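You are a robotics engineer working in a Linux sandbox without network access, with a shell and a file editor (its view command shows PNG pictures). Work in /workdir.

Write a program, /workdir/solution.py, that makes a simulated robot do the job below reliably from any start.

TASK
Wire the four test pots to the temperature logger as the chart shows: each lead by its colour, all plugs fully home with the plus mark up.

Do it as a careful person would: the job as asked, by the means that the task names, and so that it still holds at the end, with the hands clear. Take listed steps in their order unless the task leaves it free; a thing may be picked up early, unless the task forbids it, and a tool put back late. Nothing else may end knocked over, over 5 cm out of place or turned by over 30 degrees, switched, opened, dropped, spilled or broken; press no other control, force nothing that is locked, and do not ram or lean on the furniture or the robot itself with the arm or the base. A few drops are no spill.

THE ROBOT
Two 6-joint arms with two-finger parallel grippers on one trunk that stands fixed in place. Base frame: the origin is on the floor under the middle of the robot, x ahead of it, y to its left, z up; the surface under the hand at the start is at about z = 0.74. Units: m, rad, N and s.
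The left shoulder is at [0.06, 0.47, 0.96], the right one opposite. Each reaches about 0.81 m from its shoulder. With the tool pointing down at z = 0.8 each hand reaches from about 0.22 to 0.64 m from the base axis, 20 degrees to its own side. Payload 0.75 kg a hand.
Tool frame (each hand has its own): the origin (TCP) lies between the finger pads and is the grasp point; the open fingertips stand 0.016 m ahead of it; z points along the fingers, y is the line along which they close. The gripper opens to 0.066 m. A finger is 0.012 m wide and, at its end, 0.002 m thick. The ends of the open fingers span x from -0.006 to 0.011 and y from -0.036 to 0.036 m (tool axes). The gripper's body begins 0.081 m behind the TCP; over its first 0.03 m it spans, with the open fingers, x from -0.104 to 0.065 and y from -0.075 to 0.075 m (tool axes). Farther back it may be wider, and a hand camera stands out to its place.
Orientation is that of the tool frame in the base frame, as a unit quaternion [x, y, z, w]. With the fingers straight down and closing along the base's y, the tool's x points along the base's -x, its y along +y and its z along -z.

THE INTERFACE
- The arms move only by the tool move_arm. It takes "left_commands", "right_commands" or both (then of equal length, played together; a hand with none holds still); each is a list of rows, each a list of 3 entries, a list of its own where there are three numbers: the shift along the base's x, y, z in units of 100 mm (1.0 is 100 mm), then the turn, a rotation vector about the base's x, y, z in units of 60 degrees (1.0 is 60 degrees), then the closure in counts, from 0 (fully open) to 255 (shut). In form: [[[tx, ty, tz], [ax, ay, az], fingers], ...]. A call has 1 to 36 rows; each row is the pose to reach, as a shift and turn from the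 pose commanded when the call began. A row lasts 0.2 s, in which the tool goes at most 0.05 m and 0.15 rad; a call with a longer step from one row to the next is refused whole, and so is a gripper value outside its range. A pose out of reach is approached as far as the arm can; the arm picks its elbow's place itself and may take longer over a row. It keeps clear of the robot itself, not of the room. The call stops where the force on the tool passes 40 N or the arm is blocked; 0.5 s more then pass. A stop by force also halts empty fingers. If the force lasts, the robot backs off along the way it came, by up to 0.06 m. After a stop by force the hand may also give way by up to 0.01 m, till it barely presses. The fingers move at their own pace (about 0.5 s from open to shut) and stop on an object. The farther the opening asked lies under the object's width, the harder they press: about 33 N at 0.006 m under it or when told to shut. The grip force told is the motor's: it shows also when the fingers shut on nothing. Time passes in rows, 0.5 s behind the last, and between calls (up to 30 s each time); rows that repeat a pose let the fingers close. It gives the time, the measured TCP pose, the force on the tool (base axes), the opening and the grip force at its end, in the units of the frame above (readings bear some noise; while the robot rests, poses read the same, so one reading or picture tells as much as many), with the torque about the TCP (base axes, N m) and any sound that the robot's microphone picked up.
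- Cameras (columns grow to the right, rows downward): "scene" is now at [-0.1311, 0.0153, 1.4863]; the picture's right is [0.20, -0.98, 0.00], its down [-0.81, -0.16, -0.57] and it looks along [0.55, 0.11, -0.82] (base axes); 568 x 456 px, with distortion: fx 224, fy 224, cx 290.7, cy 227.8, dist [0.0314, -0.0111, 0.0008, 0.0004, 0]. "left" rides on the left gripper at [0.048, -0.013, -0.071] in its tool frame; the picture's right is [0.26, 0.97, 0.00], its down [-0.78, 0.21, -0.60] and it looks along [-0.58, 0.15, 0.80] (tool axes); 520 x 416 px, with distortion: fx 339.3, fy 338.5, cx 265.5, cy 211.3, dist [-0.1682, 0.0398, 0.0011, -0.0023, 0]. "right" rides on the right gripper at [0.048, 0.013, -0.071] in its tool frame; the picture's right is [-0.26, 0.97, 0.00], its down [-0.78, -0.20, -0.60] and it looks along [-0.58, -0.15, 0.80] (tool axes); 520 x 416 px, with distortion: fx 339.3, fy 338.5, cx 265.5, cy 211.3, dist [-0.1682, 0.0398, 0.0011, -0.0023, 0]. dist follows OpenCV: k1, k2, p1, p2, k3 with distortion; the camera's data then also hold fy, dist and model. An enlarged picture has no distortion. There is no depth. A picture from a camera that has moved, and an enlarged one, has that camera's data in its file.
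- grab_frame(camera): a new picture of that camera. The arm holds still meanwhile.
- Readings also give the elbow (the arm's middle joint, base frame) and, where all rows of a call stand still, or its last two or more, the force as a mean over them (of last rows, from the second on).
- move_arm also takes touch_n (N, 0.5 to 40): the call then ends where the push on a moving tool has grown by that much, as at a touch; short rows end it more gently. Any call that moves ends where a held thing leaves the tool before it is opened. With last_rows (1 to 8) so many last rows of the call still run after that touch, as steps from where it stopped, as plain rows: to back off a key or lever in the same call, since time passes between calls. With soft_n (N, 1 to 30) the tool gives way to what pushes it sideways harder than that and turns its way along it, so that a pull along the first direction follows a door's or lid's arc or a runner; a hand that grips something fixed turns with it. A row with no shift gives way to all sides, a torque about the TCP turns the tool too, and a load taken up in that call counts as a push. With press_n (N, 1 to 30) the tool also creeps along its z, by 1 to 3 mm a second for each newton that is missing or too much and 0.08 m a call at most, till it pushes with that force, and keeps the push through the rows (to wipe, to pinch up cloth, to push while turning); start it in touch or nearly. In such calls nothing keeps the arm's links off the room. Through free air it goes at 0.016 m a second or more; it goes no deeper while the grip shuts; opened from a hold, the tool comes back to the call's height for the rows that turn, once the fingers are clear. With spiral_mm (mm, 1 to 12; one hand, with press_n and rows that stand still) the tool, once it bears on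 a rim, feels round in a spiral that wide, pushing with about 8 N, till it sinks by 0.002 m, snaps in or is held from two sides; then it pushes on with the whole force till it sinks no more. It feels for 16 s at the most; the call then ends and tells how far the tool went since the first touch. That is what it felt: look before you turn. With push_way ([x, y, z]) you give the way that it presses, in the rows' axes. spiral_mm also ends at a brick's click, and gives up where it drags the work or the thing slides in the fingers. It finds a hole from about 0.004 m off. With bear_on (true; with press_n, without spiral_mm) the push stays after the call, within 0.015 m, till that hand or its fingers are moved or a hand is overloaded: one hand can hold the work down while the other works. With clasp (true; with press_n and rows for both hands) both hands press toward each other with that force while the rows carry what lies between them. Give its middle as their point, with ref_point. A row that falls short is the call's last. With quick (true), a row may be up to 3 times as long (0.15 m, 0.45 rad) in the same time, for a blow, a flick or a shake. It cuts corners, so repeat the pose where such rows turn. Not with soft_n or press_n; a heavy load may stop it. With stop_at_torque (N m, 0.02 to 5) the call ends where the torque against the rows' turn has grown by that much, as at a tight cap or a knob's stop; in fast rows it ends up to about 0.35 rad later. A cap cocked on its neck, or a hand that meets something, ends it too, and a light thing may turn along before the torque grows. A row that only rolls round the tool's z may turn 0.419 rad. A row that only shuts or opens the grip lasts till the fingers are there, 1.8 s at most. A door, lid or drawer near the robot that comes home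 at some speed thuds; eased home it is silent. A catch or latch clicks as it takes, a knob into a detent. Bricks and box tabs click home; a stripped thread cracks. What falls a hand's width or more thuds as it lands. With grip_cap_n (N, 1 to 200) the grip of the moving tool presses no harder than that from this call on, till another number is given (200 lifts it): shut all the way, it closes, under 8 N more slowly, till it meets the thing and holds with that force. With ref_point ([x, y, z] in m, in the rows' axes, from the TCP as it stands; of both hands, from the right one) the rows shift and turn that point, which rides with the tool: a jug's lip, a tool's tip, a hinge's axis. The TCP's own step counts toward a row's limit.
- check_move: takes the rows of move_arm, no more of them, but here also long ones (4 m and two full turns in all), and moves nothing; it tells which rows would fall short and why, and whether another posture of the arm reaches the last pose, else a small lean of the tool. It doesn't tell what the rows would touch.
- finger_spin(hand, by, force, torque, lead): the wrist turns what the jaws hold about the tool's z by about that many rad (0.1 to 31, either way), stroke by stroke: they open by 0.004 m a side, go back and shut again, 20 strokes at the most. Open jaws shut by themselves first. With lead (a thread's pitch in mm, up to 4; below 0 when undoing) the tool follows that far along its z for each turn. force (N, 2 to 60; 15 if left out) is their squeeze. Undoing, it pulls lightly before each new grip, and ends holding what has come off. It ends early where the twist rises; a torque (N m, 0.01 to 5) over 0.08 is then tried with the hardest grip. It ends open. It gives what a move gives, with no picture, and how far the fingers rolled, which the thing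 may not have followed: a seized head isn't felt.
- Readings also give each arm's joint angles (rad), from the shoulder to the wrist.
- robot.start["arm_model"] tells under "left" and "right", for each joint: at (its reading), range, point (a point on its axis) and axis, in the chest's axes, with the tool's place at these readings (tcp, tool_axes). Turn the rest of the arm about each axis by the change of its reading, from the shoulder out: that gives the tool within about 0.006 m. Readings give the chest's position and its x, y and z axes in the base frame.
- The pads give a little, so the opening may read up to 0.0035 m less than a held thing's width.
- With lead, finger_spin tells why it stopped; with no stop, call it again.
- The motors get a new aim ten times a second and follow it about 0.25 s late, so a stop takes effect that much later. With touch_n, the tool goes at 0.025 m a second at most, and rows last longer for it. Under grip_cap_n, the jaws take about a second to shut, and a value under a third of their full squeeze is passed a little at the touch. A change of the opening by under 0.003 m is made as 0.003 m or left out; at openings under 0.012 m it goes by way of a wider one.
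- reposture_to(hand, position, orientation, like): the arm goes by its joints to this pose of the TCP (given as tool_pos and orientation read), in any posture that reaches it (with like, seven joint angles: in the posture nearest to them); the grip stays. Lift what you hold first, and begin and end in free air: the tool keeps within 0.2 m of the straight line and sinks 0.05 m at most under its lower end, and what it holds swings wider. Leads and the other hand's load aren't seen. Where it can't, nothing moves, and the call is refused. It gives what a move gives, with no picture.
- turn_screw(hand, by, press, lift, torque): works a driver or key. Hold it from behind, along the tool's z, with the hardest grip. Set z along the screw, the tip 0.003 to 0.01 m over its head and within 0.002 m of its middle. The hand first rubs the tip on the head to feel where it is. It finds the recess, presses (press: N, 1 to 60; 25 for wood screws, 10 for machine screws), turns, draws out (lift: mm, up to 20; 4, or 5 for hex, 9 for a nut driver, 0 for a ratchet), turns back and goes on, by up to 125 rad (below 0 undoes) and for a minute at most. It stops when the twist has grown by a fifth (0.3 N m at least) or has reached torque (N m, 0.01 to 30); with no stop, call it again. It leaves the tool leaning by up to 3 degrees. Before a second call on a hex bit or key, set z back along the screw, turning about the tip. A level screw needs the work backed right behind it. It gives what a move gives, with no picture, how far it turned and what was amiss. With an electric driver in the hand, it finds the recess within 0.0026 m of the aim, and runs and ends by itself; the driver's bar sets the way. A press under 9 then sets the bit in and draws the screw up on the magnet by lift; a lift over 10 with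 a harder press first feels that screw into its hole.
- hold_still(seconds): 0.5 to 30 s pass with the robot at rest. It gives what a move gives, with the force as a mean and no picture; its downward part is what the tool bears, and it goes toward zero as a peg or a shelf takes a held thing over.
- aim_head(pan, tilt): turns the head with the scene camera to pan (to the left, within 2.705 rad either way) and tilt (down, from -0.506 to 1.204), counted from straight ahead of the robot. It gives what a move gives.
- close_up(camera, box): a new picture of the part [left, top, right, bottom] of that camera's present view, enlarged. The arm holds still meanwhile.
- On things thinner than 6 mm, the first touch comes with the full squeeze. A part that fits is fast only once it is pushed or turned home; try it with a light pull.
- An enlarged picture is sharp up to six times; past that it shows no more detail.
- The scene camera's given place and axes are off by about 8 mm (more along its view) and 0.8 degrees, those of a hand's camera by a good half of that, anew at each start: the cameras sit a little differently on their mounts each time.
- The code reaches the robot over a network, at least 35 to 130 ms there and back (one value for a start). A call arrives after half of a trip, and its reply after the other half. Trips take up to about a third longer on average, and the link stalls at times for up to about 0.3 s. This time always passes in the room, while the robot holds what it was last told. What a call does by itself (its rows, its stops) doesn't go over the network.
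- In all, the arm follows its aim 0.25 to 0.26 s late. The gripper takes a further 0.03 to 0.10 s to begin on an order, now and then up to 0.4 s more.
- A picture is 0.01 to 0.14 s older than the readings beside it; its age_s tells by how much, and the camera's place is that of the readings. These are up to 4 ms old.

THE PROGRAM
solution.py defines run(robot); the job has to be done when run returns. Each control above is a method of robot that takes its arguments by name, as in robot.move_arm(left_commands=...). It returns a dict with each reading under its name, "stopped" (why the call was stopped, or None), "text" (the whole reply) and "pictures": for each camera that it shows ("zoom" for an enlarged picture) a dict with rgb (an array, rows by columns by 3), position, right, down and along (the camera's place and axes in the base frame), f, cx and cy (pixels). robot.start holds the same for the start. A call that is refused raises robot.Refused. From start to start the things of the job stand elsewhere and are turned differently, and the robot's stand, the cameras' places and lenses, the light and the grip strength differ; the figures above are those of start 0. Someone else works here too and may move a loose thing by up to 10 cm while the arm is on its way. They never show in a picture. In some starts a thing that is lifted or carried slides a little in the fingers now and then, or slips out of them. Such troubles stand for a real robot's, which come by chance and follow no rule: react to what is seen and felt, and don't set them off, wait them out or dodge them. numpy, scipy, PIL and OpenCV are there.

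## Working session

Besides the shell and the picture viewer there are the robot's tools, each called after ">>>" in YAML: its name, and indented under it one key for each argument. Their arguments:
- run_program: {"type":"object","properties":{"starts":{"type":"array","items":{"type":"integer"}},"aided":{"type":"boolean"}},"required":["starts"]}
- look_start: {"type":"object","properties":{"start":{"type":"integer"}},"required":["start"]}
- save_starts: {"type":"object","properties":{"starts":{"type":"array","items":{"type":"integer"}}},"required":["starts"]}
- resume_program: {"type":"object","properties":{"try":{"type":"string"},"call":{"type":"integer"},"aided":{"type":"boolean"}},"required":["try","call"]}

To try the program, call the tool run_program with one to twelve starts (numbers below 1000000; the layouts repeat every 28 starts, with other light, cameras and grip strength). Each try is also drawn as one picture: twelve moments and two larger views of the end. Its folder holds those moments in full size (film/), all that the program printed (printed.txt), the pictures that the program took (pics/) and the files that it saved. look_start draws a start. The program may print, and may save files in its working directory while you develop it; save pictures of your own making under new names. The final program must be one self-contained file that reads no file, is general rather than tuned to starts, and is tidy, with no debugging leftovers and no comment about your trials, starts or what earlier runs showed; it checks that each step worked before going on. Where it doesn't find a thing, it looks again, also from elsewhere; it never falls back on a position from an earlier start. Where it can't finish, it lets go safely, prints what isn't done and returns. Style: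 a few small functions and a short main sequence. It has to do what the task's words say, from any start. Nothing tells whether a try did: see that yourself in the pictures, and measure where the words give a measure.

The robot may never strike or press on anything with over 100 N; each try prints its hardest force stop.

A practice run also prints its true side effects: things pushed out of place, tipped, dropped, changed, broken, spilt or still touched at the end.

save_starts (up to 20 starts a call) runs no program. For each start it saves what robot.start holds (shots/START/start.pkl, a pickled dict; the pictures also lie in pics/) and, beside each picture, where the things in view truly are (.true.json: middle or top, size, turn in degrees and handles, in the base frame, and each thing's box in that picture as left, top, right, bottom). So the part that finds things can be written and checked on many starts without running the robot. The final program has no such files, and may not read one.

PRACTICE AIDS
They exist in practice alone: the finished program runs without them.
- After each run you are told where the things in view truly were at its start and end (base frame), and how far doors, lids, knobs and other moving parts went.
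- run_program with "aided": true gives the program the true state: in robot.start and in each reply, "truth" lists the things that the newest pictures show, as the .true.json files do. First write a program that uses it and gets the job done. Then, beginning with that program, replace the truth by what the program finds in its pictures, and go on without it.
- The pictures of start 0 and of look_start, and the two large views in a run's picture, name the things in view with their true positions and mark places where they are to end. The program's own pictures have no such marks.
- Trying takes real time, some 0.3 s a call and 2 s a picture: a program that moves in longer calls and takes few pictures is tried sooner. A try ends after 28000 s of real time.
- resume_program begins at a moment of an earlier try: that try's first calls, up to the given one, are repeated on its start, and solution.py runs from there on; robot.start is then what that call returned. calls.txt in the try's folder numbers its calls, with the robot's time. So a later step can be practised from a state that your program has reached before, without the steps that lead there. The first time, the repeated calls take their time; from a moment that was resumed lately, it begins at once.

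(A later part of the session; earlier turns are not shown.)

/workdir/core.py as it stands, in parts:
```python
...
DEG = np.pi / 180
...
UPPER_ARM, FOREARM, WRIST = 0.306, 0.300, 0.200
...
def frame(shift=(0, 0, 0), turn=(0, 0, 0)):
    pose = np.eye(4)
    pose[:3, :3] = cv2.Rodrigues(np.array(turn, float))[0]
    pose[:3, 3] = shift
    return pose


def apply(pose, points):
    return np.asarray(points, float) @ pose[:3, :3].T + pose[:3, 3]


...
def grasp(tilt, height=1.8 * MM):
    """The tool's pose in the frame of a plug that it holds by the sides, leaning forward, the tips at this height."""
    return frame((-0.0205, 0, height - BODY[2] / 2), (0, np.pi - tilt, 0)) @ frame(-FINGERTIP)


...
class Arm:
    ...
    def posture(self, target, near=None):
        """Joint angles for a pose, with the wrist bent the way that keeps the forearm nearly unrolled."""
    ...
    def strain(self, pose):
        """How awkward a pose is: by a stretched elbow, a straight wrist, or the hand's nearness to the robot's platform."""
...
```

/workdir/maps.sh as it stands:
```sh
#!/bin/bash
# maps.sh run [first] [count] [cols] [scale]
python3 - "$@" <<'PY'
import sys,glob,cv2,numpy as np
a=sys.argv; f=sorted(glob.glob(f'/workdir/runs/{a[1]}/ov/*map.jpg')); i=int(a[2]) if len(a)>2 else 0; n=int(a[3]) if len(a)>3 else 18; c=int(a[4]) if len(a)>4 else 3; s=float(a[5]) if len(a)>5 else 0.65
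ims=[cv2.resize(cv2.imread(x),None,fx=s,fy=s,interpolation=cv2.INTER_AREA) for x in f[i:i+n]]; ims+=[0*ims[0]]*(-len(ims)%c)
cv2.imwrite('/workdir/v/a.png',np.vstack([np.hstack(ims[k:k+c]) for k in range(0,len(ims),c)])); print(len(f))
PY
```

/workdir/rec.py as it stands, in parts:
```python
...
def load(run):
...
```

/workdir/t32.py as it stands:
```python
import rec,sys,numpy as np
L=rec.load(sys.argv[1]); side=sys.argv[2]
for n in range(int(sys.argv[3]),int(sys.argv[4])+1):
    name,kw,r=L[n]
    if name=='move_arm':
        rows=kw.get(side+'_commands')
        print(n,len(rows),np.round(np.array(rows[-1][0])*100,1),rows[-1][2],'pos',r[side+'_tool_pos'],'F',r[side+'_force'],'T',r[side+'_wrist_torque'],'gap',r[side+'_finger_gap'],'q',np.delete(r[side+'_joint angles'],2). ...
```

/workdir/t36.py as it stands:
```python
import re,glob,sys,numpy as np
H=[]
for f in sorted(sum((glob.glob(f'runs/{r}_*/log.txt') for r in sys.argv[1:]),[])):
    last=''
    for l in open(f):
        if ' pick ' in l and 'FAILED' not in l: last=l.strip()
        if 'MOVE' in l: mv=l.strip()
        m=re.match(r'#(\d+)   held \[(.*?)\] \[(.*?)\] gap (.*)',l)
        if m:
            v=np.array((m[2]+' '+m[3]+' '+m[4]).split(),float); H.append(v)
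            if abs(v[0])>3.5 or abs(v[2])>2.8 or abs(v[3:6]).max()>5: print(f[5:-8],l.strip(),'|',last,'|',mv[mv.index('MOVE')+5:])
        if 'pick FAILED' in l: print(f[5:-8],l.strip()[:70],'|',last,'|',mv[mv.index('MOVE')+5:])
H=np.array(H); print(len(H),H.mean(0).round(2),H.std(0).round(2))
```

>>> run_program:
  starts: [350,355,358,338,353,362,363,360,354,343]

```text
start 350: the program ran to its end; ended at 839 s after 610 calls; force stops 0; side effects: none; picture: runs/031_start350/film.png
truly, at the start (base frame, m): yellow lead middle [0.297, 0.155, 0.744]; yellow plug middle [0.403, 0.188, 0.746], turned -91.0 degrees; yellow plug middle [0.402, 0.119, 0.747], turned -92.0 degrees; green lead middle [0.317, -0.308, 0.742]; green plug middle [0.42, -0.265, 0.746], turned -86.0 degrees; green plug middle [0.425, -0.334, 0.746], turned -86.0 degrees; orange lead middle [0.367, 0.494, 0.742]; orange plug middle [0.474, 0.466, 0.746], turned -123.0 degrees; orange plug middle [0.436, 0.407, 0.746], turned -123.0 degrees; purple lead middle [0.324, 0.007, 0.742]; purple plug middle [0.433, 0.03, 0.746], turned -96.0 degrees; purple plug middle [0.426, -0.039, 0.746], turned -96.0 degrees
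truly, at the end (base frame, m): yellow lead middle [0.42, 0.176, 0.754]; yellow plug middle [0.512, 0.341, 0.78], turned -92.0 degrees; yellow plug middle [0.512, 0.006, 0.78], turned -91.0 degrees; green lead middle [0.405, 0.167, 0.755]; green plug middle [0.512, 0.226, 0.78], turned -90.0 degrees; green plug middle [0.512, 0.105, 0.78], turned -90.0 degrees; orange lead middle [0.405, -0.104, 0.755]; orange plug middle [0.512, -0.044, 0.78], turned -91.0 degrees; orange plug middle [0.512, -0.165, 0.78], turned -90.0 degrees; purple lead middle [0.42, -0.11, 0.753]; purple plug middle [0.512, 0.056, 0.78], turned -91.0 degrees; purple plug middle [0.512, -0.28, 0.78], turned -90.0 degrees
all eight plugs are home

start 355: the program ran to its end; ended at 916 s after 682 calls; force stops 1, the hardest at 40 N; side effects: none; picture: runs/031_start355/film.png
truly, at the start (base frame, m): yellow lead middle [0.319, 0.12, 0.744]; yellow plug middle [0.433, 0.144, 0.746], turned -96.0 degrees; yellow plug middle [0.419, 0.066, 0.747], turned -100.0 degrees; green lead middle [0.37, -0.402, 0.742]; green plug middle [0.463, -0.341, 0.746], turned -75.0 degrees; green plug middle [0.481, -0.408, 0.746], turned -75.0 degrees; orange lead middle [0.346, 0.331, 0.742]; orange plug middle [0.45, 0.373, 0.746], turned -87.0 degrees; orange plug middle [0.454, 0.303, 0.746], turned -87.0 degrees; purple lead middle [0.315, -0.002, 0.742]; purple plug middle [0.428, 0.005, 0.746], turned -103.0 degrees; purple plug middle [0.41, -0.062, 0.746], turned -103.0 degrees
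truly, at the end (base frame, m): yellow lead middle [0.419, 0.171, 0.753]; yellow plug middle [0.512, 0.34, 0.78], turned -90.0 degrees; yellow plug middle [0.512, 0.006, 0.78], turned -92.0 degrees; green lead middle [0.405, 0.163, 0.756]; green plug middle [0.512, 0.225, 0.78], turned -90.0 degrees; green plug middle [0.512, 0.105, 0.78], turned -91.0 degrees; orange lead middle [0.404, -0.104, 0.755]; orange plug middle [0.512, -0.045, 0.78], turned -92.0 degrees; orange plug middle [0.511, -0.165, 0.78], turned -91.0 degrees; purple lead middle [0.42, -0.11, 0.754]; purple plug middle [0.512, 0.055, 0.78], turned -91.0 degrees; purple plug middle [0.512, -0.28, 0.78], turned -90.0 degrees
all eight plugs are home

start 358: the program ran to its end; ended at 744 s after 554 calls; force stops 0; side effects: none; picture: runs/031_start358/film.png
truly, at the start (base frame, m): yellow lead middle [0.313, 0.22, 0.742]; yellow plug middle [0.424, 0.208, 0.746], turned -115.0 degrees; yellow plug middle [0.395, 0.144, 0.746], turned -115.0 degrees; green lead middle [0.34, -0.273, 0.742]; green plug middle [0.427, -0.204, 0.746], turned -70.0 degrees; green plug middle [0.451, -0.27, 0.746], turned -70.0 degrees; orange lead middle [0.327, 0.428, 0.742]; orange plug middle [0.439, 0.437, 0.746], turned -104.0 degrees; orange plug middle [0.422, 0.369, 0.746], turned -104.0 degrees; purple lead middle [0.341, -0.056, 0.742]; purple plug middle [0.453, -0.063, 0.746], turned -112.0 degrees; purple plug middle [0.427, -0.128, 0.746], turned -112.0 degrees
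truly, at the end (base frame, m): yellow lead middle [0.42, 0.172, 0.754]; yellow plug middle [0.512, 0.34, 0.78], turned -90.0 degrees; yellow plug middle [0.512, 0.006, 0.78], turned -91.0 degrees; green lead middle [0.405, 0.167, 0.756]; green plug middle [0.512, 0.225, 0.78], turned -90.0 degrees; green plug middle [0.512, 0.105, 0.78], turned -90.0 degrees; orange lead middle [0.404, -0.106, 0.756]; orange plug middle [0.512, -0.045, 0.78], turned -90.0 degrees; orange plug middle [0.511, -0.165, 0.78], turned -89.0 degrees; purple lead middle [0.42, -0.11, 0.754]; purple plug middle [0.512, 0.055, 0.78], turned -90.0 degrees; purple plug middle [0.512, -0.28, 0.78], turned -89.0 degrees
all eight plugs are home

start 338: the program ran to its end; ended at 815 s after 599 calls; force stops 0; side effects: none; picture: runs/031_start338/film.png
truly, at the start (base frame, m): yellow lead middle [0.321, 0.152, 0.742]; yellow plug middle [0.424, 0.196, 0.746], turned -85.0 degrees; yellow plug middle [0.43, 0.126, 0.746], turned -85.0 degrees; green lead middle [0.302, -0.284, 0.743]; green plug middle [0.413, -0.288, 0.746], turned -110.0 degrees; green plug middle [0.389, -0.353, 0.746], turned -110.0 degrees; orange lead middle [0.254, 0.356, 0.742]; orange plug middle [0.365, 0.351, 0.746], turned -111.0 degrees; orange plug middle [0.34, 0.285, 0.746], turned -111.0 degrees; purple lead middle [0.343, -0.146, 0.743]; purple plug middle [0.432, -0.079, 0.746], turned -72.0 degrees; purple plug middle [0.454, -0.146, 0.746], turned -72.0 degrees
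truly, at the end (base frame, m): yellow lead middle [0.42, 0.172, 0.754]; yellow plug middle [0.512, 0.341, 0.78], turned -90.0 degrees; yellow plug middle [0.512, 0.006, 0.78], turned -91.0 degrees; green lead middle [0.405, 0.164, 0.755]; green plug middle [0.512, 0.226, 0.78], turned -91.0 degrees; green plug middle [0.512, 0.106, 0.78], turned -91.0 degrees; orange lead middle [0.405, -0.106, 0.756]; orange plug middle [0.512, -0.045, 0.78], turned -90.0 degrees; orange plug middle [0.512, -0.165, 0.78], turned -90.0 degrees; purple lead middle [0.42, -0.111, 0.754]; purple plug middle [0.512, 0.055, 0.78], turned -90.0 degrees; purple plug middle [0.512, -0.28, 0.78], turned -90.0 degrees
all eight plugs are home

start 353: the program ran to its end; ended at 851 s after 639 calls; force stops 0; side effects: none; picture: runs/031_start353/film.png
truly, at the start (base frame, m): yellow lead middle [0.338, 0.21, 0.743]; yellow plug middle [0.403, 0.3, 0.746], turned -54.0 degrees; yellow plug middle [0.444, 0.243, 0.746], turned -54.0 degrees; green lead middle [0.355, -0.249, 0.742]; green plug middle [0.465, -0.228, 0.746], turned -98.0 degrees; green plug middle [0.455, -0.298, 0.746], turned -98.0 degrees; orange lead middle [0.313, 0.431, 0.742]; orange plug middle [0.424, 0.436, 0.746], turned -106.0 degrees; orange plug middle [0.405, 0.369, 0.746], turned -106.0 degrees; purple lead middle [0.364, 0.142, 0.743]; purple plug middle [0.474, 0.13, 0.746], turned -115.0 degrees; purple plug middle [0.445, 0.066, 0.746], turned -115.0 degrees
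truly, at the end (base frame, m): yellow lead middle [0.42, 0.221, 0.754]; yellow plug middle [0.512, 0.391, 0.78], turned -91.0 degrees; yellow plug middle [0.512, 0.055, 0.78], turned -91.0 degrees; green lead middle [0.404, 0.211, 0.755]; green plug middle [0.512, 0.275, 0.78], turned -90.0 degrees; green plug middle [0.511, 0.155, 0.78], turned -90.0 degrees; orange lead middle [0.405, -0.051, 0.756]; orange plug middle [0.512, 0.006, 0.78], turned -91.0 degrees; orange plug middle [0.512, -0.115, 0.78], turned -90.0 degrees; purple lead middle [0.42, -0.062, 0.754]; purple plug middle [0.512, 0.105, 0.78], turned -90.0 degrees; purple plug middle [0.512, -0.231, 0.78], turned -89.0 degrees
all eight plugs are home

start 362: the program ran to its end; ended at 965 s after 721 calls; force stops 2, the hardest at 40 N; side effects: none; picture: runs/031_start362/film.png
truly, at the start (base frame, m): yellow lead middle [0.365, 0.16, 0.742]; yellow plug middle [0.474, 0.135, 0.746], turned -121.0 degrees; yellow plug middle [0.438, 0.075, 0.746], turned -121.0 degrees; green lead middle [0.282, -0.299, 0.743]; green plug middle [0.382, -0.256, 0.746], turned -85.0 degrees; green plug middle [0.391, -0.325, 0.746], turned -84.0 degrees; orange lead middle [0.399, 0.464, 0.742]; orange plug middle [0.506, 0.432, 0.746], turned -125.0 degrees; orange plug middle [0.466, 0.375, 0.746], turned -125.0 degrees; purple lead middle [0.283, -0.139, 0.743]; purple plug middle [0.38, -0.083, 0.746], turned -78.0 degrees; purple plug middle [0.395, -0.151, 0.746], turned -79.0 degrees
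truly, at the end (base frame, m): yellow lead middle [0.419, 0.171, 0.753]; yellow plug middle [0.511, 0.34, 0.78], turned -90.0 degrees; yellow plug middle [0.512, 0.005, 0.78], turned -90.0 degrees; green lead middle [0.403, 0.157, 0.755]; green plug middle [0.512, 0.225, 0.78], turned -90.0 degrees; green plug middle [0.512, 0.106, 0.78], turned -91.0 degrees; orange lead middle [0.405, -0.105, 0.756]; orange plug middle [0.512, -0.045, 0.78], turned -90.0 degrees; orange plug middle [0.512, -0.165, 0.78], turned -90.0 degrees; purple lead middle [0.42, -0.109, 0.754]; purple plug middle [0.512, 0.055, 0.78], turned -91.0 degrees; purple plug middle [0.512, -0.28, 0.78], turned -91.0 degrees
trying again: the socket's holes are not in view
all eight plugs are home

start 363: the program ran to its end; ended at 915 s after 622 calls; force stops 0; side effects: none; picture: runs/031_start363/film.png
truly, at the start (base frame, m): yellow lead middle [0.279, 0.213, 0.742]; yellow plug middle [0.387, 0.189, 0.746], turned -121.0 degrees; yellow plug middle [0.351, 0.129, 0.746], turned -121.0 degrees; green lead middle [0.326, -0.31, 0.742]; green plug middle [0.436, -0.291, 0.746], turned -99.0 degrees; green plug middle [0.426, -0.361, 0.746], turned -99.0 degrees; orange lead middle [0.235, 0.335, 0.74]; orange plug middle [0.331, 0.393, 0.746], turned -77.0 degrees; orange plug middle [0.345, 0.324, 0.747], turned -74.0 degrees; purple lead middle [0.333, 0.086, 0.742]; purple plug middle [0.442, 0.062, 0.746], turned -121.0 degrees; purple plug middle [0.406, 0.002, 0.746], turned -121.0 degrees
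truly, at the end (base frame, m): yellow lead middle [0.42, 0.169, 0.754]; yellow plug middle [0.511, 0.34, 0.78], turned -91.0 degrees; yellow plug middle [0.512, 0.005, 0.78], turned -90.0 degrees; green lead middle [0.405, 0.163, 0.755]; green plug middle [0.512, 0.226, 0.78], turned -91.0 degrees; green plug middle [0.512, 0.106, 0.78], turned -91.0 degrees; orange lead middle [0.405, -0.105, 0.756]; orange plug middle [0.512, -0.045, 0.78], turned -90.0 degrees; orange plug middle [0.512, -0.165, 0.78], turned -90.0 degrees; purple lead middle [0.42, -0.109, 0.753]; purple plug middle [0.512, 0.055, 0.78], turned -90.0 degrees; purple plug middle [0.512, -0.28, 0.78], turned -90.0 degrees
trying again: the orange plug is not where it was
trying again: the orange plug is not where it was
trying again: the fingers did not close on the purple plug's sides
all eight plugs are home

start 360: the program ran to its end; ended at 887 s after 708 calls; force stops 1, the hardest at 40 N; side effects: none; picture: runs/031_start360/film.png
truly, at the start (base frame, m): yellow lead middle [0.271, 0.269, 0.742]; yellow plug middle [0.369, 0.322, 0.746], turned -80.0 degrees; yellow plug middle [0.381, 0.253, 0.746], turned -80.0 degrees; green lead middle [0.262, -0.177, 0.742]; green plug middle [0.361, -0.126, 0.746], turned -81.0 degrees; green plug middle [0.372, -0.195, 0.746], turned -81.0 degrees; orange lead middle [0.312, 0.575, 0.742]; orange plug middle [0.418, 0.539, 0.746], turned -127.0 degrees; orange plug middle [0.376, 0.483, 0.746], turned -127.0 degrees; purple lead middle [0.286, 0.098, 0.743]; purple plug middle [0.381, 0.156, 0.746], turned -78.0 degrees; purple plug middle [0.398, 0.088, 0.746], turned -76.0 degrees; wiring chart middle [0.764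, 0.098, 0.903], turned -89.0 degrees
truly, at the end (base frame, m): yellow lead middle [0.37, 0.272, 0.754]; yellow plug middle [0.462, 0.441, 0.78], turned -91.0 degrees; yellow plug middle [0.462, 0.105, 0.78], turned -90.0 degrees; green lead middle [0.355, 0.263, 0.755]; green plug middle [0.462, 0.325, 0.78], turned -90.0 degrees; green plug middle [0.462, 0.206, 0.78], turned -90.0 degrees; orange lead middle [0.355, -0.002, 0.756]; orange plug middle [0.462, 0.056, 0.78], turned -91.0 degrees; orange plug middle [0.462, -0.065, 0.78], turned -89.0 degrees; purple lead middle [0.37, -0.011, 0.754]; purple plug middle [0.462, 0.155, 0.78], turned -90.0 degrees; purple plug middle [0.462, -0.18, 0.78], turned -90.0 degrees
all eight plugs are home

start 354: the program ran to its end; ended at 826 s after 615 calls; force stops 0; side effects: none; picture: runs/031_start354/film.png
truly, at the start (base frame, m): yellow lead middle [0.271, 0.189, 0.743]; yellow plug middle [0.381, 0.204, 0.747], turned -97.0 degrees; yellow plug middle [0.369, 0.137, 0.746], turned -99.0 degrees; green lead middle [0.26, -0.351, 0.742]; green plug middle [0.348, -0.282, 0.746], turned -70.0 degrees; green plug middle [0.371, -0.348, 0.746], turned -70.0 degrees; orange lead middle [0.294, 0.3, 0.743]; orange plug middle [0.4, 0.341, 0.746], turned -88.0 degrees; orange plug middle [0.402, 0.271, 0.746], turned -88.0 degrees; purple lead middle [0.29, 0.065, 0.745]; purple plug middle [0.409, 0.046, 0.746], turned -128.0 degrees; purple plug middle [0.366, -0.009, 0.746], turned -128.0 degrees
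truly, at the end (base frame, m): yellow lead middle [0.419, 0.169, 0.756]; yellow plug middle [0.511, 0.34, 0.78], turned -90.0 degrees; yellow plug middle [0.512, 0.005, 0.78], turned -91.0 degrees; green lead middle [0.405, 0.165, 0.757]; green plug middle [0.512, 0.225, 0.78], turned -91.0 degrees; green plug middle [0.512, 0.106, 0.78], turned -91.0 degrees; orange lead middle [0.406, -0.093, 0.755]; orange plug middle [0.512, -0.045, 0.78], turned -90.0 degrees; orange plug middle [0.512, -0.165, 0.78], turned -90.0 degrees; purple lead middle [0.417, -0.108, 0.758]; purple plug middle [0.512, 0.055, 0.78], turned -90.0 degrees; purple plug middle [0.512, -0.28, 0.78], turned -90.0 degrees
all eight plugs are home

start 343: the program ran to its end; ended at 759 s after 572 calls; force stops 0; side effects: none; picture: runs/031_start343/film.png
truly, at the start (base frame, m): yellow lead middle [0.339, 0.0, 0.743]; yellow plug middle [0.401, 0.092, 0.746], turned -55.0 degrees; yellow plug middle [0.449, 0.039, 0.746], turned -55.0 degrees; green lead middle [0.324, -0.336, 0.742]; green plug middle [0.392, -0.248, 0.746], turned -56.0 degrees; green plug middle [0.431, -0.306, 0.746], turned -56.0 degrees; orange lead middle [0.383, 0.266, 0.742]; orange plug middle [0.459, 0.348, 0.746], turned -61.0 degrees; orange plug middle [0.492, 0.286, 0.746], turned -61.0 degrees; purple lead middle [0.376, -0.104, 0.743]; purple plug middle [0.486, -0.068, 0.746], turned -86.0 degrees; purple plug middle [0.48, -0.135, 0.746], turned -88.0 degrees
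truly, at the end (base frame, m): yellow lead middle [0.42, 0.174, 0.754]; yellow plug middle [0.512, 0.34, 0.78], turned -90.0 degrees; yellow plug middle [0.512, 0.005, 0.78], turned -90.0 degrees; green lead middle [0.405, 0.166, 0.755]; green plug middle [0.512, 0.225, 0.78], turned -90.0 degrees; green plug middle [0.512, 0.105, 0.78], turned -90.0 degrees; orange lead middle [0.404, -0.106, 0.756]; orange plug middle [0.511, -0.045, 0.78], turned -90.0 degrees; orange plug middle [0.512, -0.165, 0.78], turned -90.0 degrees; purple lead middle [0.42, -0.11, 0.754]; purple plug middle [0.512, 0.055, 0.78], turned -90.0 degrees; purple plug middle [0.512, -0.28, 0.78], turned -90.0 degrees
all eight plugs are home
```

```bash
cd /workdir; python3 t43.py 031; python3 t36.py 031; for s in 355 360 362; do echo == $s; grep -B7 -A3 FAILED runs/031_start$s/log.txt | cut -c1-150; done
```

```text
86 80 [ 0  0  0  4 33 37  4  1  0  1]
0.0 80 [-13.4 -13.4 -13.2 -11.1 -10.6  -9.1]
3.5 80 [0.1 0.3 0.4 1.5 3.5 4.9]
7.0 80 [0.7 1.3 2.1 4.3 5.7 6.8]
10.5 76 [3.3 3.6 4.3 6.  8.  9. ]
14.0 43 [ 4.8  4.9  5.6  7.4  9.9 10.8]
17.5 6 [6.9 7.  7.2 9.1 9.8 9.9]
21.0 1 [7.7 7.7 7.7 7.7 7.7 7.7]
031_start338 #160 pot 4 right purple 26 yyyy False [-14.4]
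031_start343 #497 pot 3 right orange 22 yyyy False [-13.7]
031_start355 #197 CH 3 left yellow 36 yyyy True [-11.4  -8.2  -5.8  -5.1  -3.7  -1.5   nan  -0. ]
031_start355 #653 CH 4 right orange 30 yyyy False [-15.5]
031_start360 #310 pot 1 left yellow 22 yyyy True [-13.3 -11.1 -10.5  -8.1  -6.9  -6.4  -5.6  -5.2   nan   0.2]
031_start362 #92 CH 3 left yellow 30 yyyy False [-13.3 -13.2 -13.   -9.9  -7.   -6.8  -6.7  -6.5   nan   nan]
031_start362 #168 pot 1 left yellow 22 yyyy False [-14.1]
031_start362 #424 CH 2 left purple 30 yyyy False [-14.6]
031_start355 #428   held [ 3.4  1.5 -4.1] [1.7 8.2 2.3] gap 0.0238 | #412  pick left green 8 tip 1.8 | green pot 2 from [326.  22.] 20 to [377. 160.]
031_start363 #28 pick FAILED the orange plug is not where it was | #26  pick left orange 33 tip 1.8 | orange CH 4 from [351. 409.] 10 to [405. 540.]
031_start363 #37 pick FAILED the orange plug is not where it was | #35  pick left orange 36 tip 1.8 | orange CH 4 from [351. 409.] 10 to [450. 520.]
031_start363 #107   held [3.6 0.6 0.4] [-0.5 -1.2  0.5] gap 0.0238 | #93  pick left yellow 36 tip 1.8 | yellow CH 3 from [369. 135.] -30 to socket
031_start363 #242 pick FAILED the fingers did not close on the purple plug's sides | #225  pick right purple 26 tip 4.5 | purple pot 4 from [432.  22.] -20 to socket hemmed
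171 [-0.04  0.19 -0.06 -0.01  0.    0.18  0.02] [1.19 0.63 0.55 0.63 1.13 1.14 0.  ]
== 355
#190    holes [-1.   0.3 -0.1] at [-21.7   0.3   0.2] [0.1 0.2 0.2]
#197   entered [-11.4  -0.3  -0.8] [0.3 0.3 0.3] [-11.7  15.7   2.3] held [ 1.3  0.9 -0.3] [-1.5 -0.1  2. ] q [0.91, -0.64, 0.95]
#198    push 3.5 [-8.2 -0.1 -1.3] [0.1 0.  0.1] [  3.1 -11.2   1.7] 
#199    push 7.0 [-5.8  0.5 -1.4] [ 0.   0.  -0.5] [-16.9  11.    2.2] 
#200    push 10.5 [-5.1  0.6 -1.5] [ 0.2  0.3 -0.3] [-24.5  16.3   2.7] 
#201    push 14.0 [-3.7  0.6 -1.6] [ 0.3  0.2 -0.3] [-26.6  14.3   2.2] 
#202    push 17.5 [-1.5  1.3 -2. ] [ 0.4  0.2 -0.4] [-31.1  14.5   0.1] 
#203 send FAILED the left arm stopped in row 2 (left hand): the force on the tool passed its limit at 40 N (the readings are from after the stop); the
#203 push FAILED the left arm stopped in row 2 (left hand): the force on the tool passed its limit at 40 N (the readings are from after the stop); the
#204    push 24.5 [-0.   1.3 -1.7] [ 0.5  0.  -0.3] [-25.2   3.6  -1.8] snap
#204  HOME
#211 PLAN [p<y] n14 c18.6 oR>33,22 yL>* oL>38,32 gL>33,-18 gR>38,-24 gL>33,2 gR>38,-8 gL>38,16 gR>* gL>* oR>38,4 oL>33,10 oR>* oL>*
== 360
#311    push 3.5 [-11.1   0.3  -0.6] [ 0.8  0.2 -1.5] [-2.8 -2.   2.5] 
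#312    push 7.0 [-10.5   0.3  -0.8] [ 1.   0.2 -1.5] [-13.1  -2.2   2.8] 
#313    push 10.5 [-8.1  0.2 -0.4] [ 0.7  0.1 -1.7] [-11.3  -2.5  -0.7] 
#314    push 14.0 [-6.9  0.4 -0.7] [ 0.9  0.1 -1.6] [-21.1  -2.4   3.1] 
#315    push 17.5 [-6.4  0.1 -0.6] [ 0.7  0.2 -1.5] [-27.2  -2.7   1.8] 
#316    push 21.0 [-5.6 -0.1 -0.6] [ 0.6  0.5 -1.5] [-25.8  -2.3   3.9] 
#317    push 24.5 [-5.2 -0.  -0.8] [ 0.7  0.5 -1.3] [-37.2  -2.9   3.1] 
#318 send FAILED the left arm stopped in row 2 (left hand): the force on the tool passed its limit at 40 N (the readings are from after the stop); the
#318 push FAILED the left arm stopped in row 2 (left hand): the force on the tool passed its limit at 40 N (the readings are from after the stop); the
#319    push 31.5 [ 0.2 -0.7  0.7] [-0.2 -0.4 -0. ] [-31.7  -2.8   1.5] snap
#319  HOME
#326 PLAN [p<y] n11 c19.7 oR>28,44 oL>33,50 gR>28,-8 gL>28,28 gR>* oR>28,12(3.5) oL>28,36 oR>28,4 oL>* oR>* gL>*
== 362
#17 chart {'yellow': ('pot 1', 'CH 3'), 'green': ('pot 2', 'CH 1'), 'orange': ('pot 3', 'CH 4'), 'purple': ('pot 4', 'CH 2')}
#19    sock 20 [-29.6   2.9  -6.6] [-2.2  1.8  1.8]
#19    sock 20 [ 0.  0. -0.] [-0.  0. -0.]
#19 bearings left [-25.9   0.   -0.9] err [ 0.5  0.4 -0.7 -1.6  1.1 -1.5] mount [ 9.7  3.4 -5.6]
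#22 get_bearings FAILED the socket's holes are not in view
#24    sock 20 [-43.9   2.7  -4.6] [ 4.9  3.5 -1.3]
#24    sock 20 [ 0. -0. -0.] [0. 0. 0.]
#24 bearings right [-33.8  -2.8   2.7] err [ 0.8  1.3 -2.4 -2.7  4.  -3. ] mount [ 0.4 -4.1  6.6]
--
#93    push 3.5 [-13.2  -0.5  -1.7] [ 0.  -0.   0.6] [-0.4 -8.   6.1] 
#94    push 7.0 [-13.   -0.2  -2.1] [0.2 0.1 0.3] [-9.6 -0.5  7.2] 
#95    push 10.5 [-9.9  0.6 -1.4] [-0.  -0.1  0.1] [-11.7  -1.9   0.4] 
#96    push 14.0 [-7.   0.4 -1.6] [-0.  -0.1 -0.4] [-25.1  13.    1.6] 
#97    push 17.5 [-6.8  0.3 -1.7] [ 0.3  0.3 -0. ] [-36.4  15.9   3.1] 
#98    push 21.0 [-6.7  0.3 -1.7] [0.2 0.3 0.1] [-28.7   3.4   4.4] 
#99    push 24.5 [-6.5  0.2 -1.7] [0.1 0.1 0.2] [-32.5   4.9   3.1] 
#100 send FAILED the left arm stopped in row 2 (left hand): the force on the tool passed its limit at 40 N (the readings are from after the stop); the
#100 push FAILED the left arm stopped in row 2 (left hand): the force on the tool passed its limit at 40 N (the readings are from after the stop); the
#101 send FAILED the left arm stopped in row 4 (left hand): the force on the tool passed its limit at 40 N (the readings are from after the stop); the
#101 push FAILED the left arm stopped in row 4 (left hand): the force on the tool passed its limit at 40 N (the readings are from after the stop); the
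#101   draw_out
#102    push -1.0 [-6.7  0.4 -1. ] [ 0.1 -0.2  0. ] [ 14.9 -17.6  -1.9] 
#103    push -3.0 [-6.7  0.3 -0.9] [ 0.2 -0.6 -0. ] [ 16.9 -17.1  -2. ] 
```

```bash
cd /workdir && grep -E "MOVE|FAILED|pick|PLAN" runs/031_start363/log.txt | cut -c1-150 | head -60; ./maps.sh 031_start363 0 12 3 0.85
```

```text
#26 PLAN [y<o,p<y] n15 c31.3 oL>41,54 yR>*(4.9) oL>36,40 gL>32,-6 pL>* gR>36,-12 yL>* pR>*(4.3) gL>36,16 gR>* gL>* oR>36,4 oL>32,10 oR>* oL>*
#26 MOVE orange CH 4 from [351. 409.] 10 to [405. 540.]
#26  pick left orange 33 tip 1.8
#28 sight_plug FAILED the orange plug is not where it was
#28 pick FAILED the orange plug is not where it was
#35 PLAN [y<o,p<y] n15 c31.9 oL>45,52 gL>32,-6 gR>36,-12 yR>*(4.9) pL>* yL>* pR>*(4.3) gL>36,16 gR>* gL>* oL>36,40 oR>36,4 oL>32,10 oR>* oL>*
#35 MOVE orange CH 4 from [351. 409.] 10 to [450. 520.]
#35  pick left orange 36 tip 1.8
#37 sight_plug FAILED the orange plug is not where it was
#37 pick FAILED the orange plug is not where it was
#44 PLAN [y<o,p<y] n15 c32.6 oL>32,54 yR>*(4.9) oL>36,40 gL>32,-6 pL>* gR>36,-12 yL>* pR>*(4.3) gL>36,16 gR>* gL>* oR>36,4 oL>32,10 oR>* oL>*
#44 MOVE orange CH 4 from [351. 409.] 10 to [315. 540.]
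#44  pick left orange 26 tip 1.8
#69 PLAN [p<y] n14 c30.5 gL>32,-6 yR>*(4.9) pL>* gR>36,-12 yL>* pR>*(4.3) oL>36,40 gL>36,16 gR>* gL>* oR>36,4 oL>32,10 oR>* oL>*
#69 MOVE green pot 2 from [ 457. -277.] -10 to [315. -60.]
#69  pick right green 22 tip 1.8
#93 PLAN [p<y] n14 c29.8 yR>*(4.9) pL>* yL>* pR>*(4.2) oL>36,40 gR>36,-12 gL>32,2 gL>36,16 gR>* gL>* oR>36,4 oL>32,10 oR>* oL>*
#93 MOVE yellow CH 3 from [369. 135.] -30 to socket
#93  pick left yellow 36 tip 1.8
#137 PLAN [p<y] n13 c24.5 pL>* yL>* pR>*(4.2) oL>36,40 gR>36,-12 gL>32,2 gL>36,16 gR>* gL>* oR>36,4 oL>32,10 oR>* oL>*
#137 MOVE purple CH 2 from [461.  67.] -30 to socket
#137  pick left purple 30 tip 1.8
#181 PLAN [p<y] n12 c21.2 yL>* pR>*(3.9) oL>36,40 gR>36,-12 gL>32,2 gL>36,16 gR>* gL>* oR>36,4 oL>32,10 oR>* oL>*
#181 MOVE yellow pot 1 from [407. 217.] 40 to socket
#181  pick left yellow 22 tip 1.8
#225 PLAN [p<y] n11 c20.6 pR>*(5.8) gR>36,-12 gL>32,2 oL>36,40 gL>36,16 gR>* gL>* oR>36,4 oL>32,10 oR>* oL>*
#225 MOVE purple pot 4 from [432.  22.] -20 to socket hemmed
#225  pick right purple 26 tip 4.5
#242 pick FAILED the fingers did not close on the purple plug's sides
#249 PLAN [p<y] n11 c19.2 pR>*(4.4) gR>36,-12 gL>32,2 gL>36,16 oL>36,40 gR>* gL>* oR>36,4 oL>32,10 oR>* oL>*
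#249 MOVE purple pot 4 from [430.  16.] -20 to socket hemmed
#249  pick right purple 30 tip 4.5
#291 PLAN [p<y] n10 c14.5 oL>36,40 gR>36,-12 gL>36,4 gL>36,16 gR>* gL>* oR>36,4 oL>32,10 oR>* oL>*
#291 MOVE orange CH 4 from [332. 506.] 20 to [360. 400.]
#291  pick left orange 30 tip 1.8
#319 PLAN [p<y] n9 c12.9 gR>36,-12 gL>36,4 gL>36,16 gR>* gL>* oR>36,4 oL>32,10 oR>* oL>*
#319 MOVE green CH 1 from [ 419. -339.] -60 to [ 360. -120.]
#319  pick right green 26 tip 1.8
#345 PLAN [p<y] n8 c11.9 gL>36,4 gL>36,16 gR>* gL>* oR>36,4 oL>32,10 oR>* oL>*
#345 MOVE green pot 2 from [321. -51.] 30 to [360.  40.]
#345  pick right green 18 tip 1.8
#368 PLAN [p<y] n7 c10.3 gL>36,16 gR>* gL>* oR>36,4 oL>32,10 oR>* oL>*
#368 MOVE green pot 2 from [361.  45.] 10 to [360. 160.]
#368  pick left green 26 tip 1.8
#396 PLAN [p<y] n6 c9.0 gR>* gL>* oR>36,4 oL>32,10 oR>* oL>*
#396 MOVE green CH 1 from [ 355. -115.] -50 to socket
#396  pick left green 33 tip 1.8
#439 PLAN [y<g,p<y] n5 c7.7 gL>* oR>36,4 oL>32,10 oR>* oL>*
#439 MOVE green pot 2 from [358. 166.] 20 to socket
#439  pick left green 26 tip 1.8
#484 PLAN [y<g,p<y] n4 c6.6 oR>36,4 oL>32,10 oR>* oL>*
#484 MOVE orange pot 3 from [363. 342.] 0 to [360.  40.]
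#484  pick left orange 30 tip 1.8
#507 PLAN [y<g,p<y] n3 c5.0 oL>32,10 oR>* oL>*
#507 MOVE orange CH 4 from [333. 389.] 80 to [315. 100.]
#507  pick left orange 22 tip 1.8
#533 PLAN [y<g,p<y] n2 c3.3 oR>* oL>*
#533 MOVE orange pot 3 from [362.  32.] -20 to socket
#533  pick right orange 26 tip 1.8
#576 PLAN [y<g,p<y,p<o] n1 c1.2 oL>*
20
```

View /workdir/v/a.png

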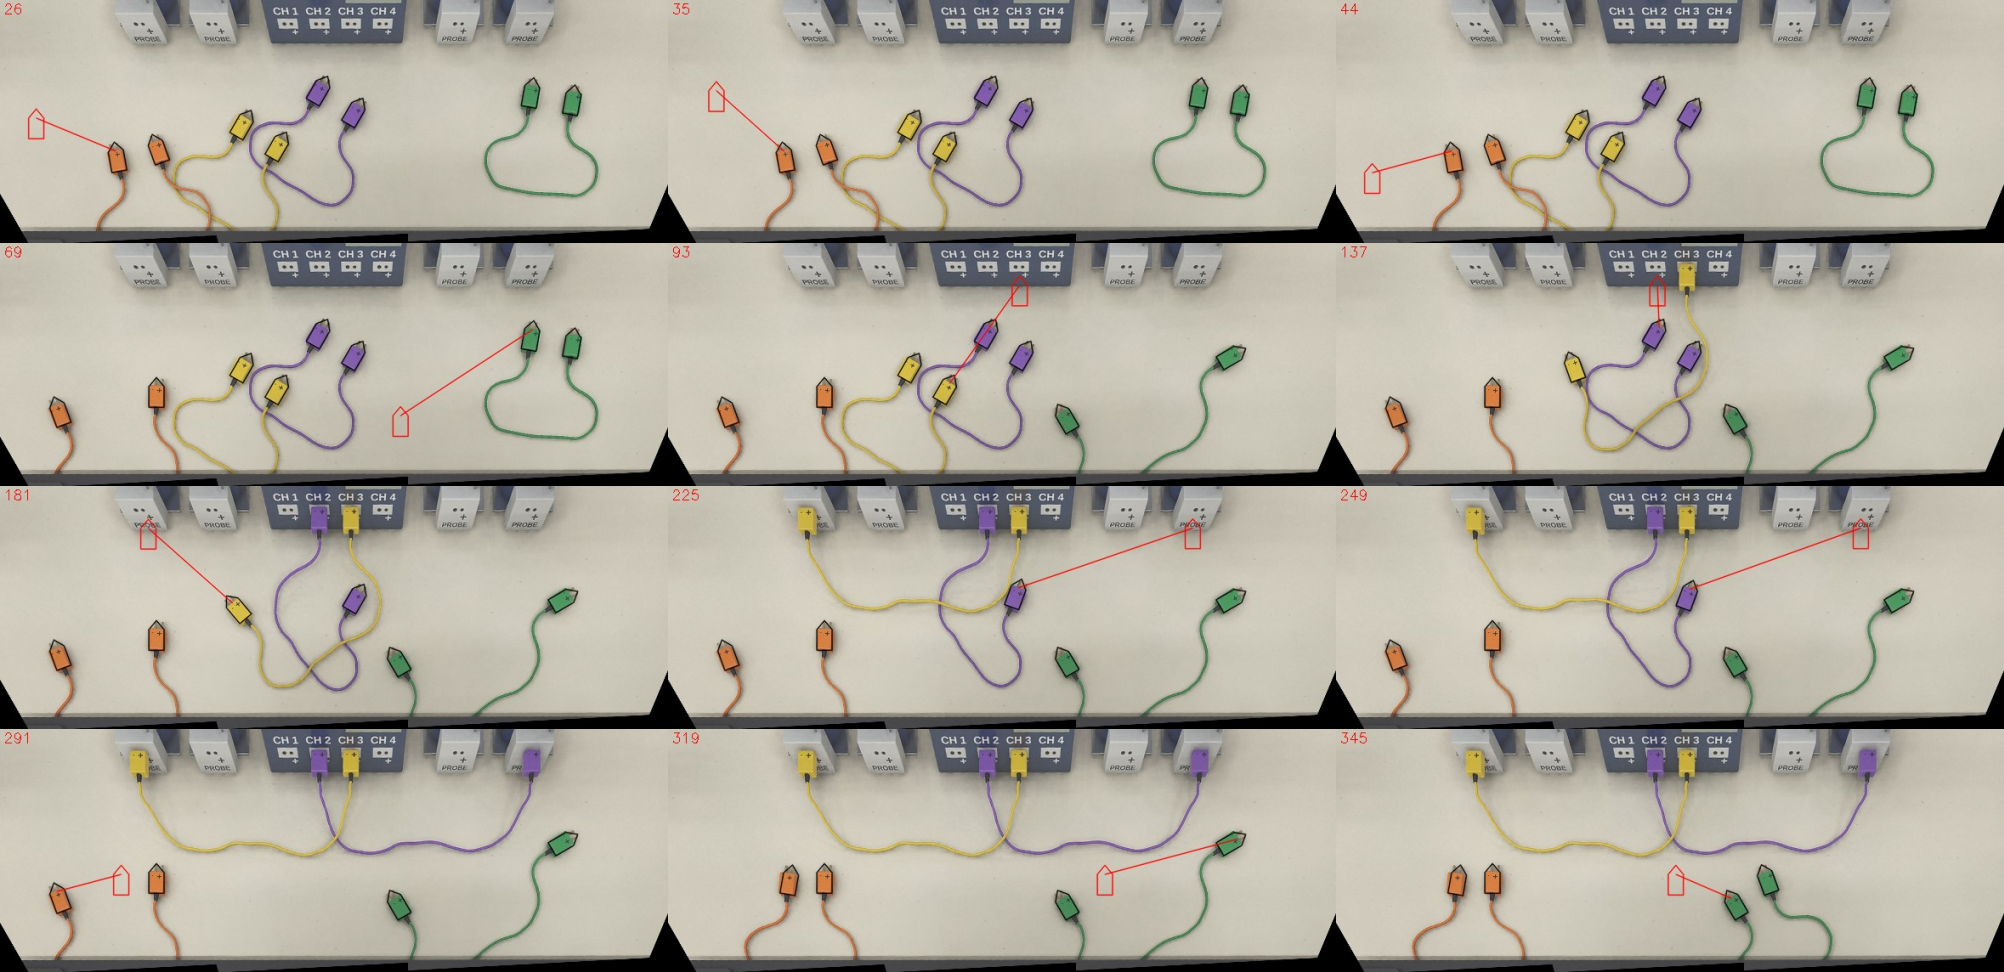

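```bash
cd /workdir && ls runs/031_start363/pics | grep png | sed -n 8,30p | tr '\n' ' '; ls runs/031_start362/ov | head -12 | tr '\n' ' '; awk -F'[# ]' '$2>=17 && $2<=60' runs/031_start363/log.txt | grep -v PLAN | cut -c1-150; python3 t32.py 031_start363 left 27 28;  python3 t32.py 031_start363 left 36 37; python3 t32.py 031_start363 left 45 46
```

```text
014_scene.png 015_zoom.png 016_zoom.png 017_zoom.png 018_zoom.png 019_zoom.png 022_zoom.png 026_zoom.png 030_zoom.png 031_zoom.png 032_zoom.png 035_zoom.png 041_zoom.png 042_zoom.png 043_zoom.png 046_zoom.png 052_zoom.png 053_zoom.png 054_zoom.png 057_zoom.png 059_zoom.png 062_zoom.png 068_zoom.png 013sock.jpg 019sock.jpg 022sockfail.jpg 024sock.jpg 028map.jpg 030plug.jpg 032plug.jpg 035plug.jpg 045plug.jpg 057map.jpg 059plug.jpg 061plug.jpg #17 chart {'yellow': ('pot 1', 'CH 3'), 'green': ('pot 2', 'CH 1'), 'orange': ('pot 3', 'CH 4'), 'purple': ('pot 4', 'CH 2')}
#19    sock 20 [-13.2 -26.2  -1.2] [-1.4  1.  -1.1]
#19    sock 20 [ 0. -0. -0.] [-0.  0. -0.]
#19 bearings left [ -4.5 -19.6   2. ] err [-0.1  0.7 -1.3  0.1  2.2 -0.8] mount [-1.1  2.4  3.6]
#22    sock 18 [ -3.8 -17.7  -4.1] [-3.9 -0.4  3.3]
#22    sock 18 [ 0. -0.  0.] [0. 0. 0.]
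#22 bearings right [ -4.1 -15.4   0.7] err [ 0.4 -0.2  0.  -0.7 -0.1  5.8] mount [ 2.1  0.6 -6.6]
#26 MOVE orange CH 4 from [351. 409.] 10 to [405. 540.]
#26  pick left orange 33 tip 1.8
#28 sight_plug FAILED the orange plug is not where it was
#28 pick FAILED the orange plug is not where it was
#35 MOVE orange CH 4 from [351. 409.] 10 to [450. 520.]
#35  pick left orange 36 tip 1.8
#37 sight_plug FAILED the orange plug is not where it was
#37 pick FAILED the orange plug is not where it was
#44 MOVE orange CH 4 from [351. 409.] 10 to [315. 540.]
#44  pick left orange 26 tip 1.8
#46    plug [ 3.7  5.2 -2.6] 2 q [2.66, -1.19, 0.34]
#48    plug [ 0.5  0.1 -0.1] 0 q [2.63, -1.49, 0.29]
#51    plug [ 0.3 -0.7  0.2] 0 q [2.63, -1.7, 0.28]
#52    creep 0 [ 0.3  0.1 -0.8] [ 0.3  0.1 -0.8] [-4.6  3.4  4.2]
#54    creep 2 [  0.3   0.1 -12.8] [ 0.1  0.3 -0.6] [-6.6  1.7  5. ]
#56   held [-0.2  0.4 -0.7] [ 0.1 -0.5  0.2] gap 0.0238
27 17 [   9.9 -141.6 -188.7] 0 pos [0.3069, 0.4344, 0.8654] F [1.3, 3.8, 4.3] T [-0.11, 0.21, -0.04] gap 0.0661 q [0.119, -0.38, 2.848, 0.649, 0.051, -0.18] None 
36 18 [  10.  -147.6 -177.2] 0 pos [0.3068, 0.4375, 0.8683] F [2.0, 2.7, 5.4] T [-0.03, 0.21, -0.03] gap 0.0661 q [0.119, -0.4, 2.854, 0.38, 0.045, 0.087] None 
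45 17 [   7.3 -158.1 -183.5] 0 pos [0.3088, 0.3857, 0.812] F [-4.2, 1.9, 3.1] T [0.23, -0.03, 0.14] gap 0.0661 q [0.541, -0.009, 2.686, -1.185, 0.305, 1.84] None 
```

```bash
cd /workdir && python3 - <<'E'
import rec,core,t28,numpy as np,re,glob
from core import *
np.set_printoptions(precision=3,suppress=True)
a=t28.arms[0]; print(a.range,a.points[:3])
for tilt in (22,26,30,33,36):
    T=frame((0.3465,0.389,0.746),(0,0,10*DEG))@frame((-0.01,0,0.05))@grasp(tilt*DEG)
    T0=frame((0.3465,0.389,0.746),(0,0,10*DEG))@grasp(tilt*DEG)
    print(tilt,T[:3,3],a.posture(T),norm(apply(T,(0,0,-WRIST))-a.points[1]),norm(apply(T0,(0,0,-WRIST))-a.points[1]),a.posture(T0)[2],a.strain(T0))
import pickle
f=open('runs/031_start363/rec.pkl','rb')
for n in range(28): e=pickle.load(f)
print(e[2]['text'][:600])
Q=[]
for f in glob.glob('runs/0[23]*/log.txt'):
    for l in open(f):
        m=re.search(r' plug \[.* q \[([^\]]*)\]',l)
        if m: Q.append(eval(m[1]))
Q=np.array(Q); print(np.percentile(Q[:,0],[0,1,50,90,99,100]),np.percentile(abs(Q[:,2]),[0,0.3,1,5,50]))
E
python3 -c "
import cv2,numpy as np
ims=[cv2.imread(f'runs/031_start362/ov/{n}.jpg') for n in ('019sock','022sockfail','024sock')]
cv2.imwrite('v/b.png',np.hstack(ims))"
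```

```text
[[-3.054  3.054]
 [-1.815  1.222]
 [ 0.035  3.107]
 [-3.054  3.054]
 [-1.833  2.199]
 [-3.054  3.054]] [[0.06  0.47  0.912]
 [0.06  0.47  0.96 ]
 [0.113 0.427 1.258]]
22 [0.32  0.384 0.81 ] [ 0.487  0.024  2.616 -0.886  0.301  1.487] 0.21386059351693354 0.21931459545713683 2.596369623931764 2.8727330279856518
26 [0.319 0.384 0.81 ] [ 0.53   0.023  2.657 -1.224  0.306  1.86 ] 0.20221690590560187 0.20861221848774353 2.6341728956046824 0.5161980912574698
30 [0.318 0.384 0.811] [ 0.577  0.031  2.695 -1.524  0.348  2.2  ] 0.19123480373513863 0.19891733245146678 2.6681612229688807 0.0
33 [0.317 0.384 0.811] [ 0.614  0.043  2.722  1.446 -0.399 -0.736] 0.1835389008225863 0.19242996498913412 2.6907852544495006 0.0
36 [0.316 0.384 0.811] [ 0.652  0.062  2.746  1.319 -0.462 -0.57 ] 0.1763993094192477 0.18671388385986806 2.710647517615017 0.09243605298042203
time_s: 54.8
left_tool_pos: [0.3069, 0.4344, 0.8654]
left_orientation: [-0.161, 0.936, -0.104, 0.295]
left_force: [1.3, 3.8, 4.3]
left_wrist_torque: [-0.11, 0.21, -0.04]
left_finger_gap: 0.0661
left_grasp_force: 0.0
left_joint angles: [0.119, -0.38, 0.0, 2.848, 0.649, 0.051, -0.18]
left_elbow: [0.0039, 0.4769, 1.2609]
left hand out of reach, approached as far as the arm can: row 12 (row 12: the arm can't take that pose from this posture; short by 0.006 m and 0.017 rad)
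right_tool_pos: [0.3021, -0.5356, 1.0101]
right_orientation: [-0.037, 0.999, 0.018, 0.0]
right_force: [-2.7, 1.2, -1.1]
right_
[0.5   0.694 1.81  2.3   2.616 2.86 ] [0.07  0.093 0.17  0.28  0.64 ]
```

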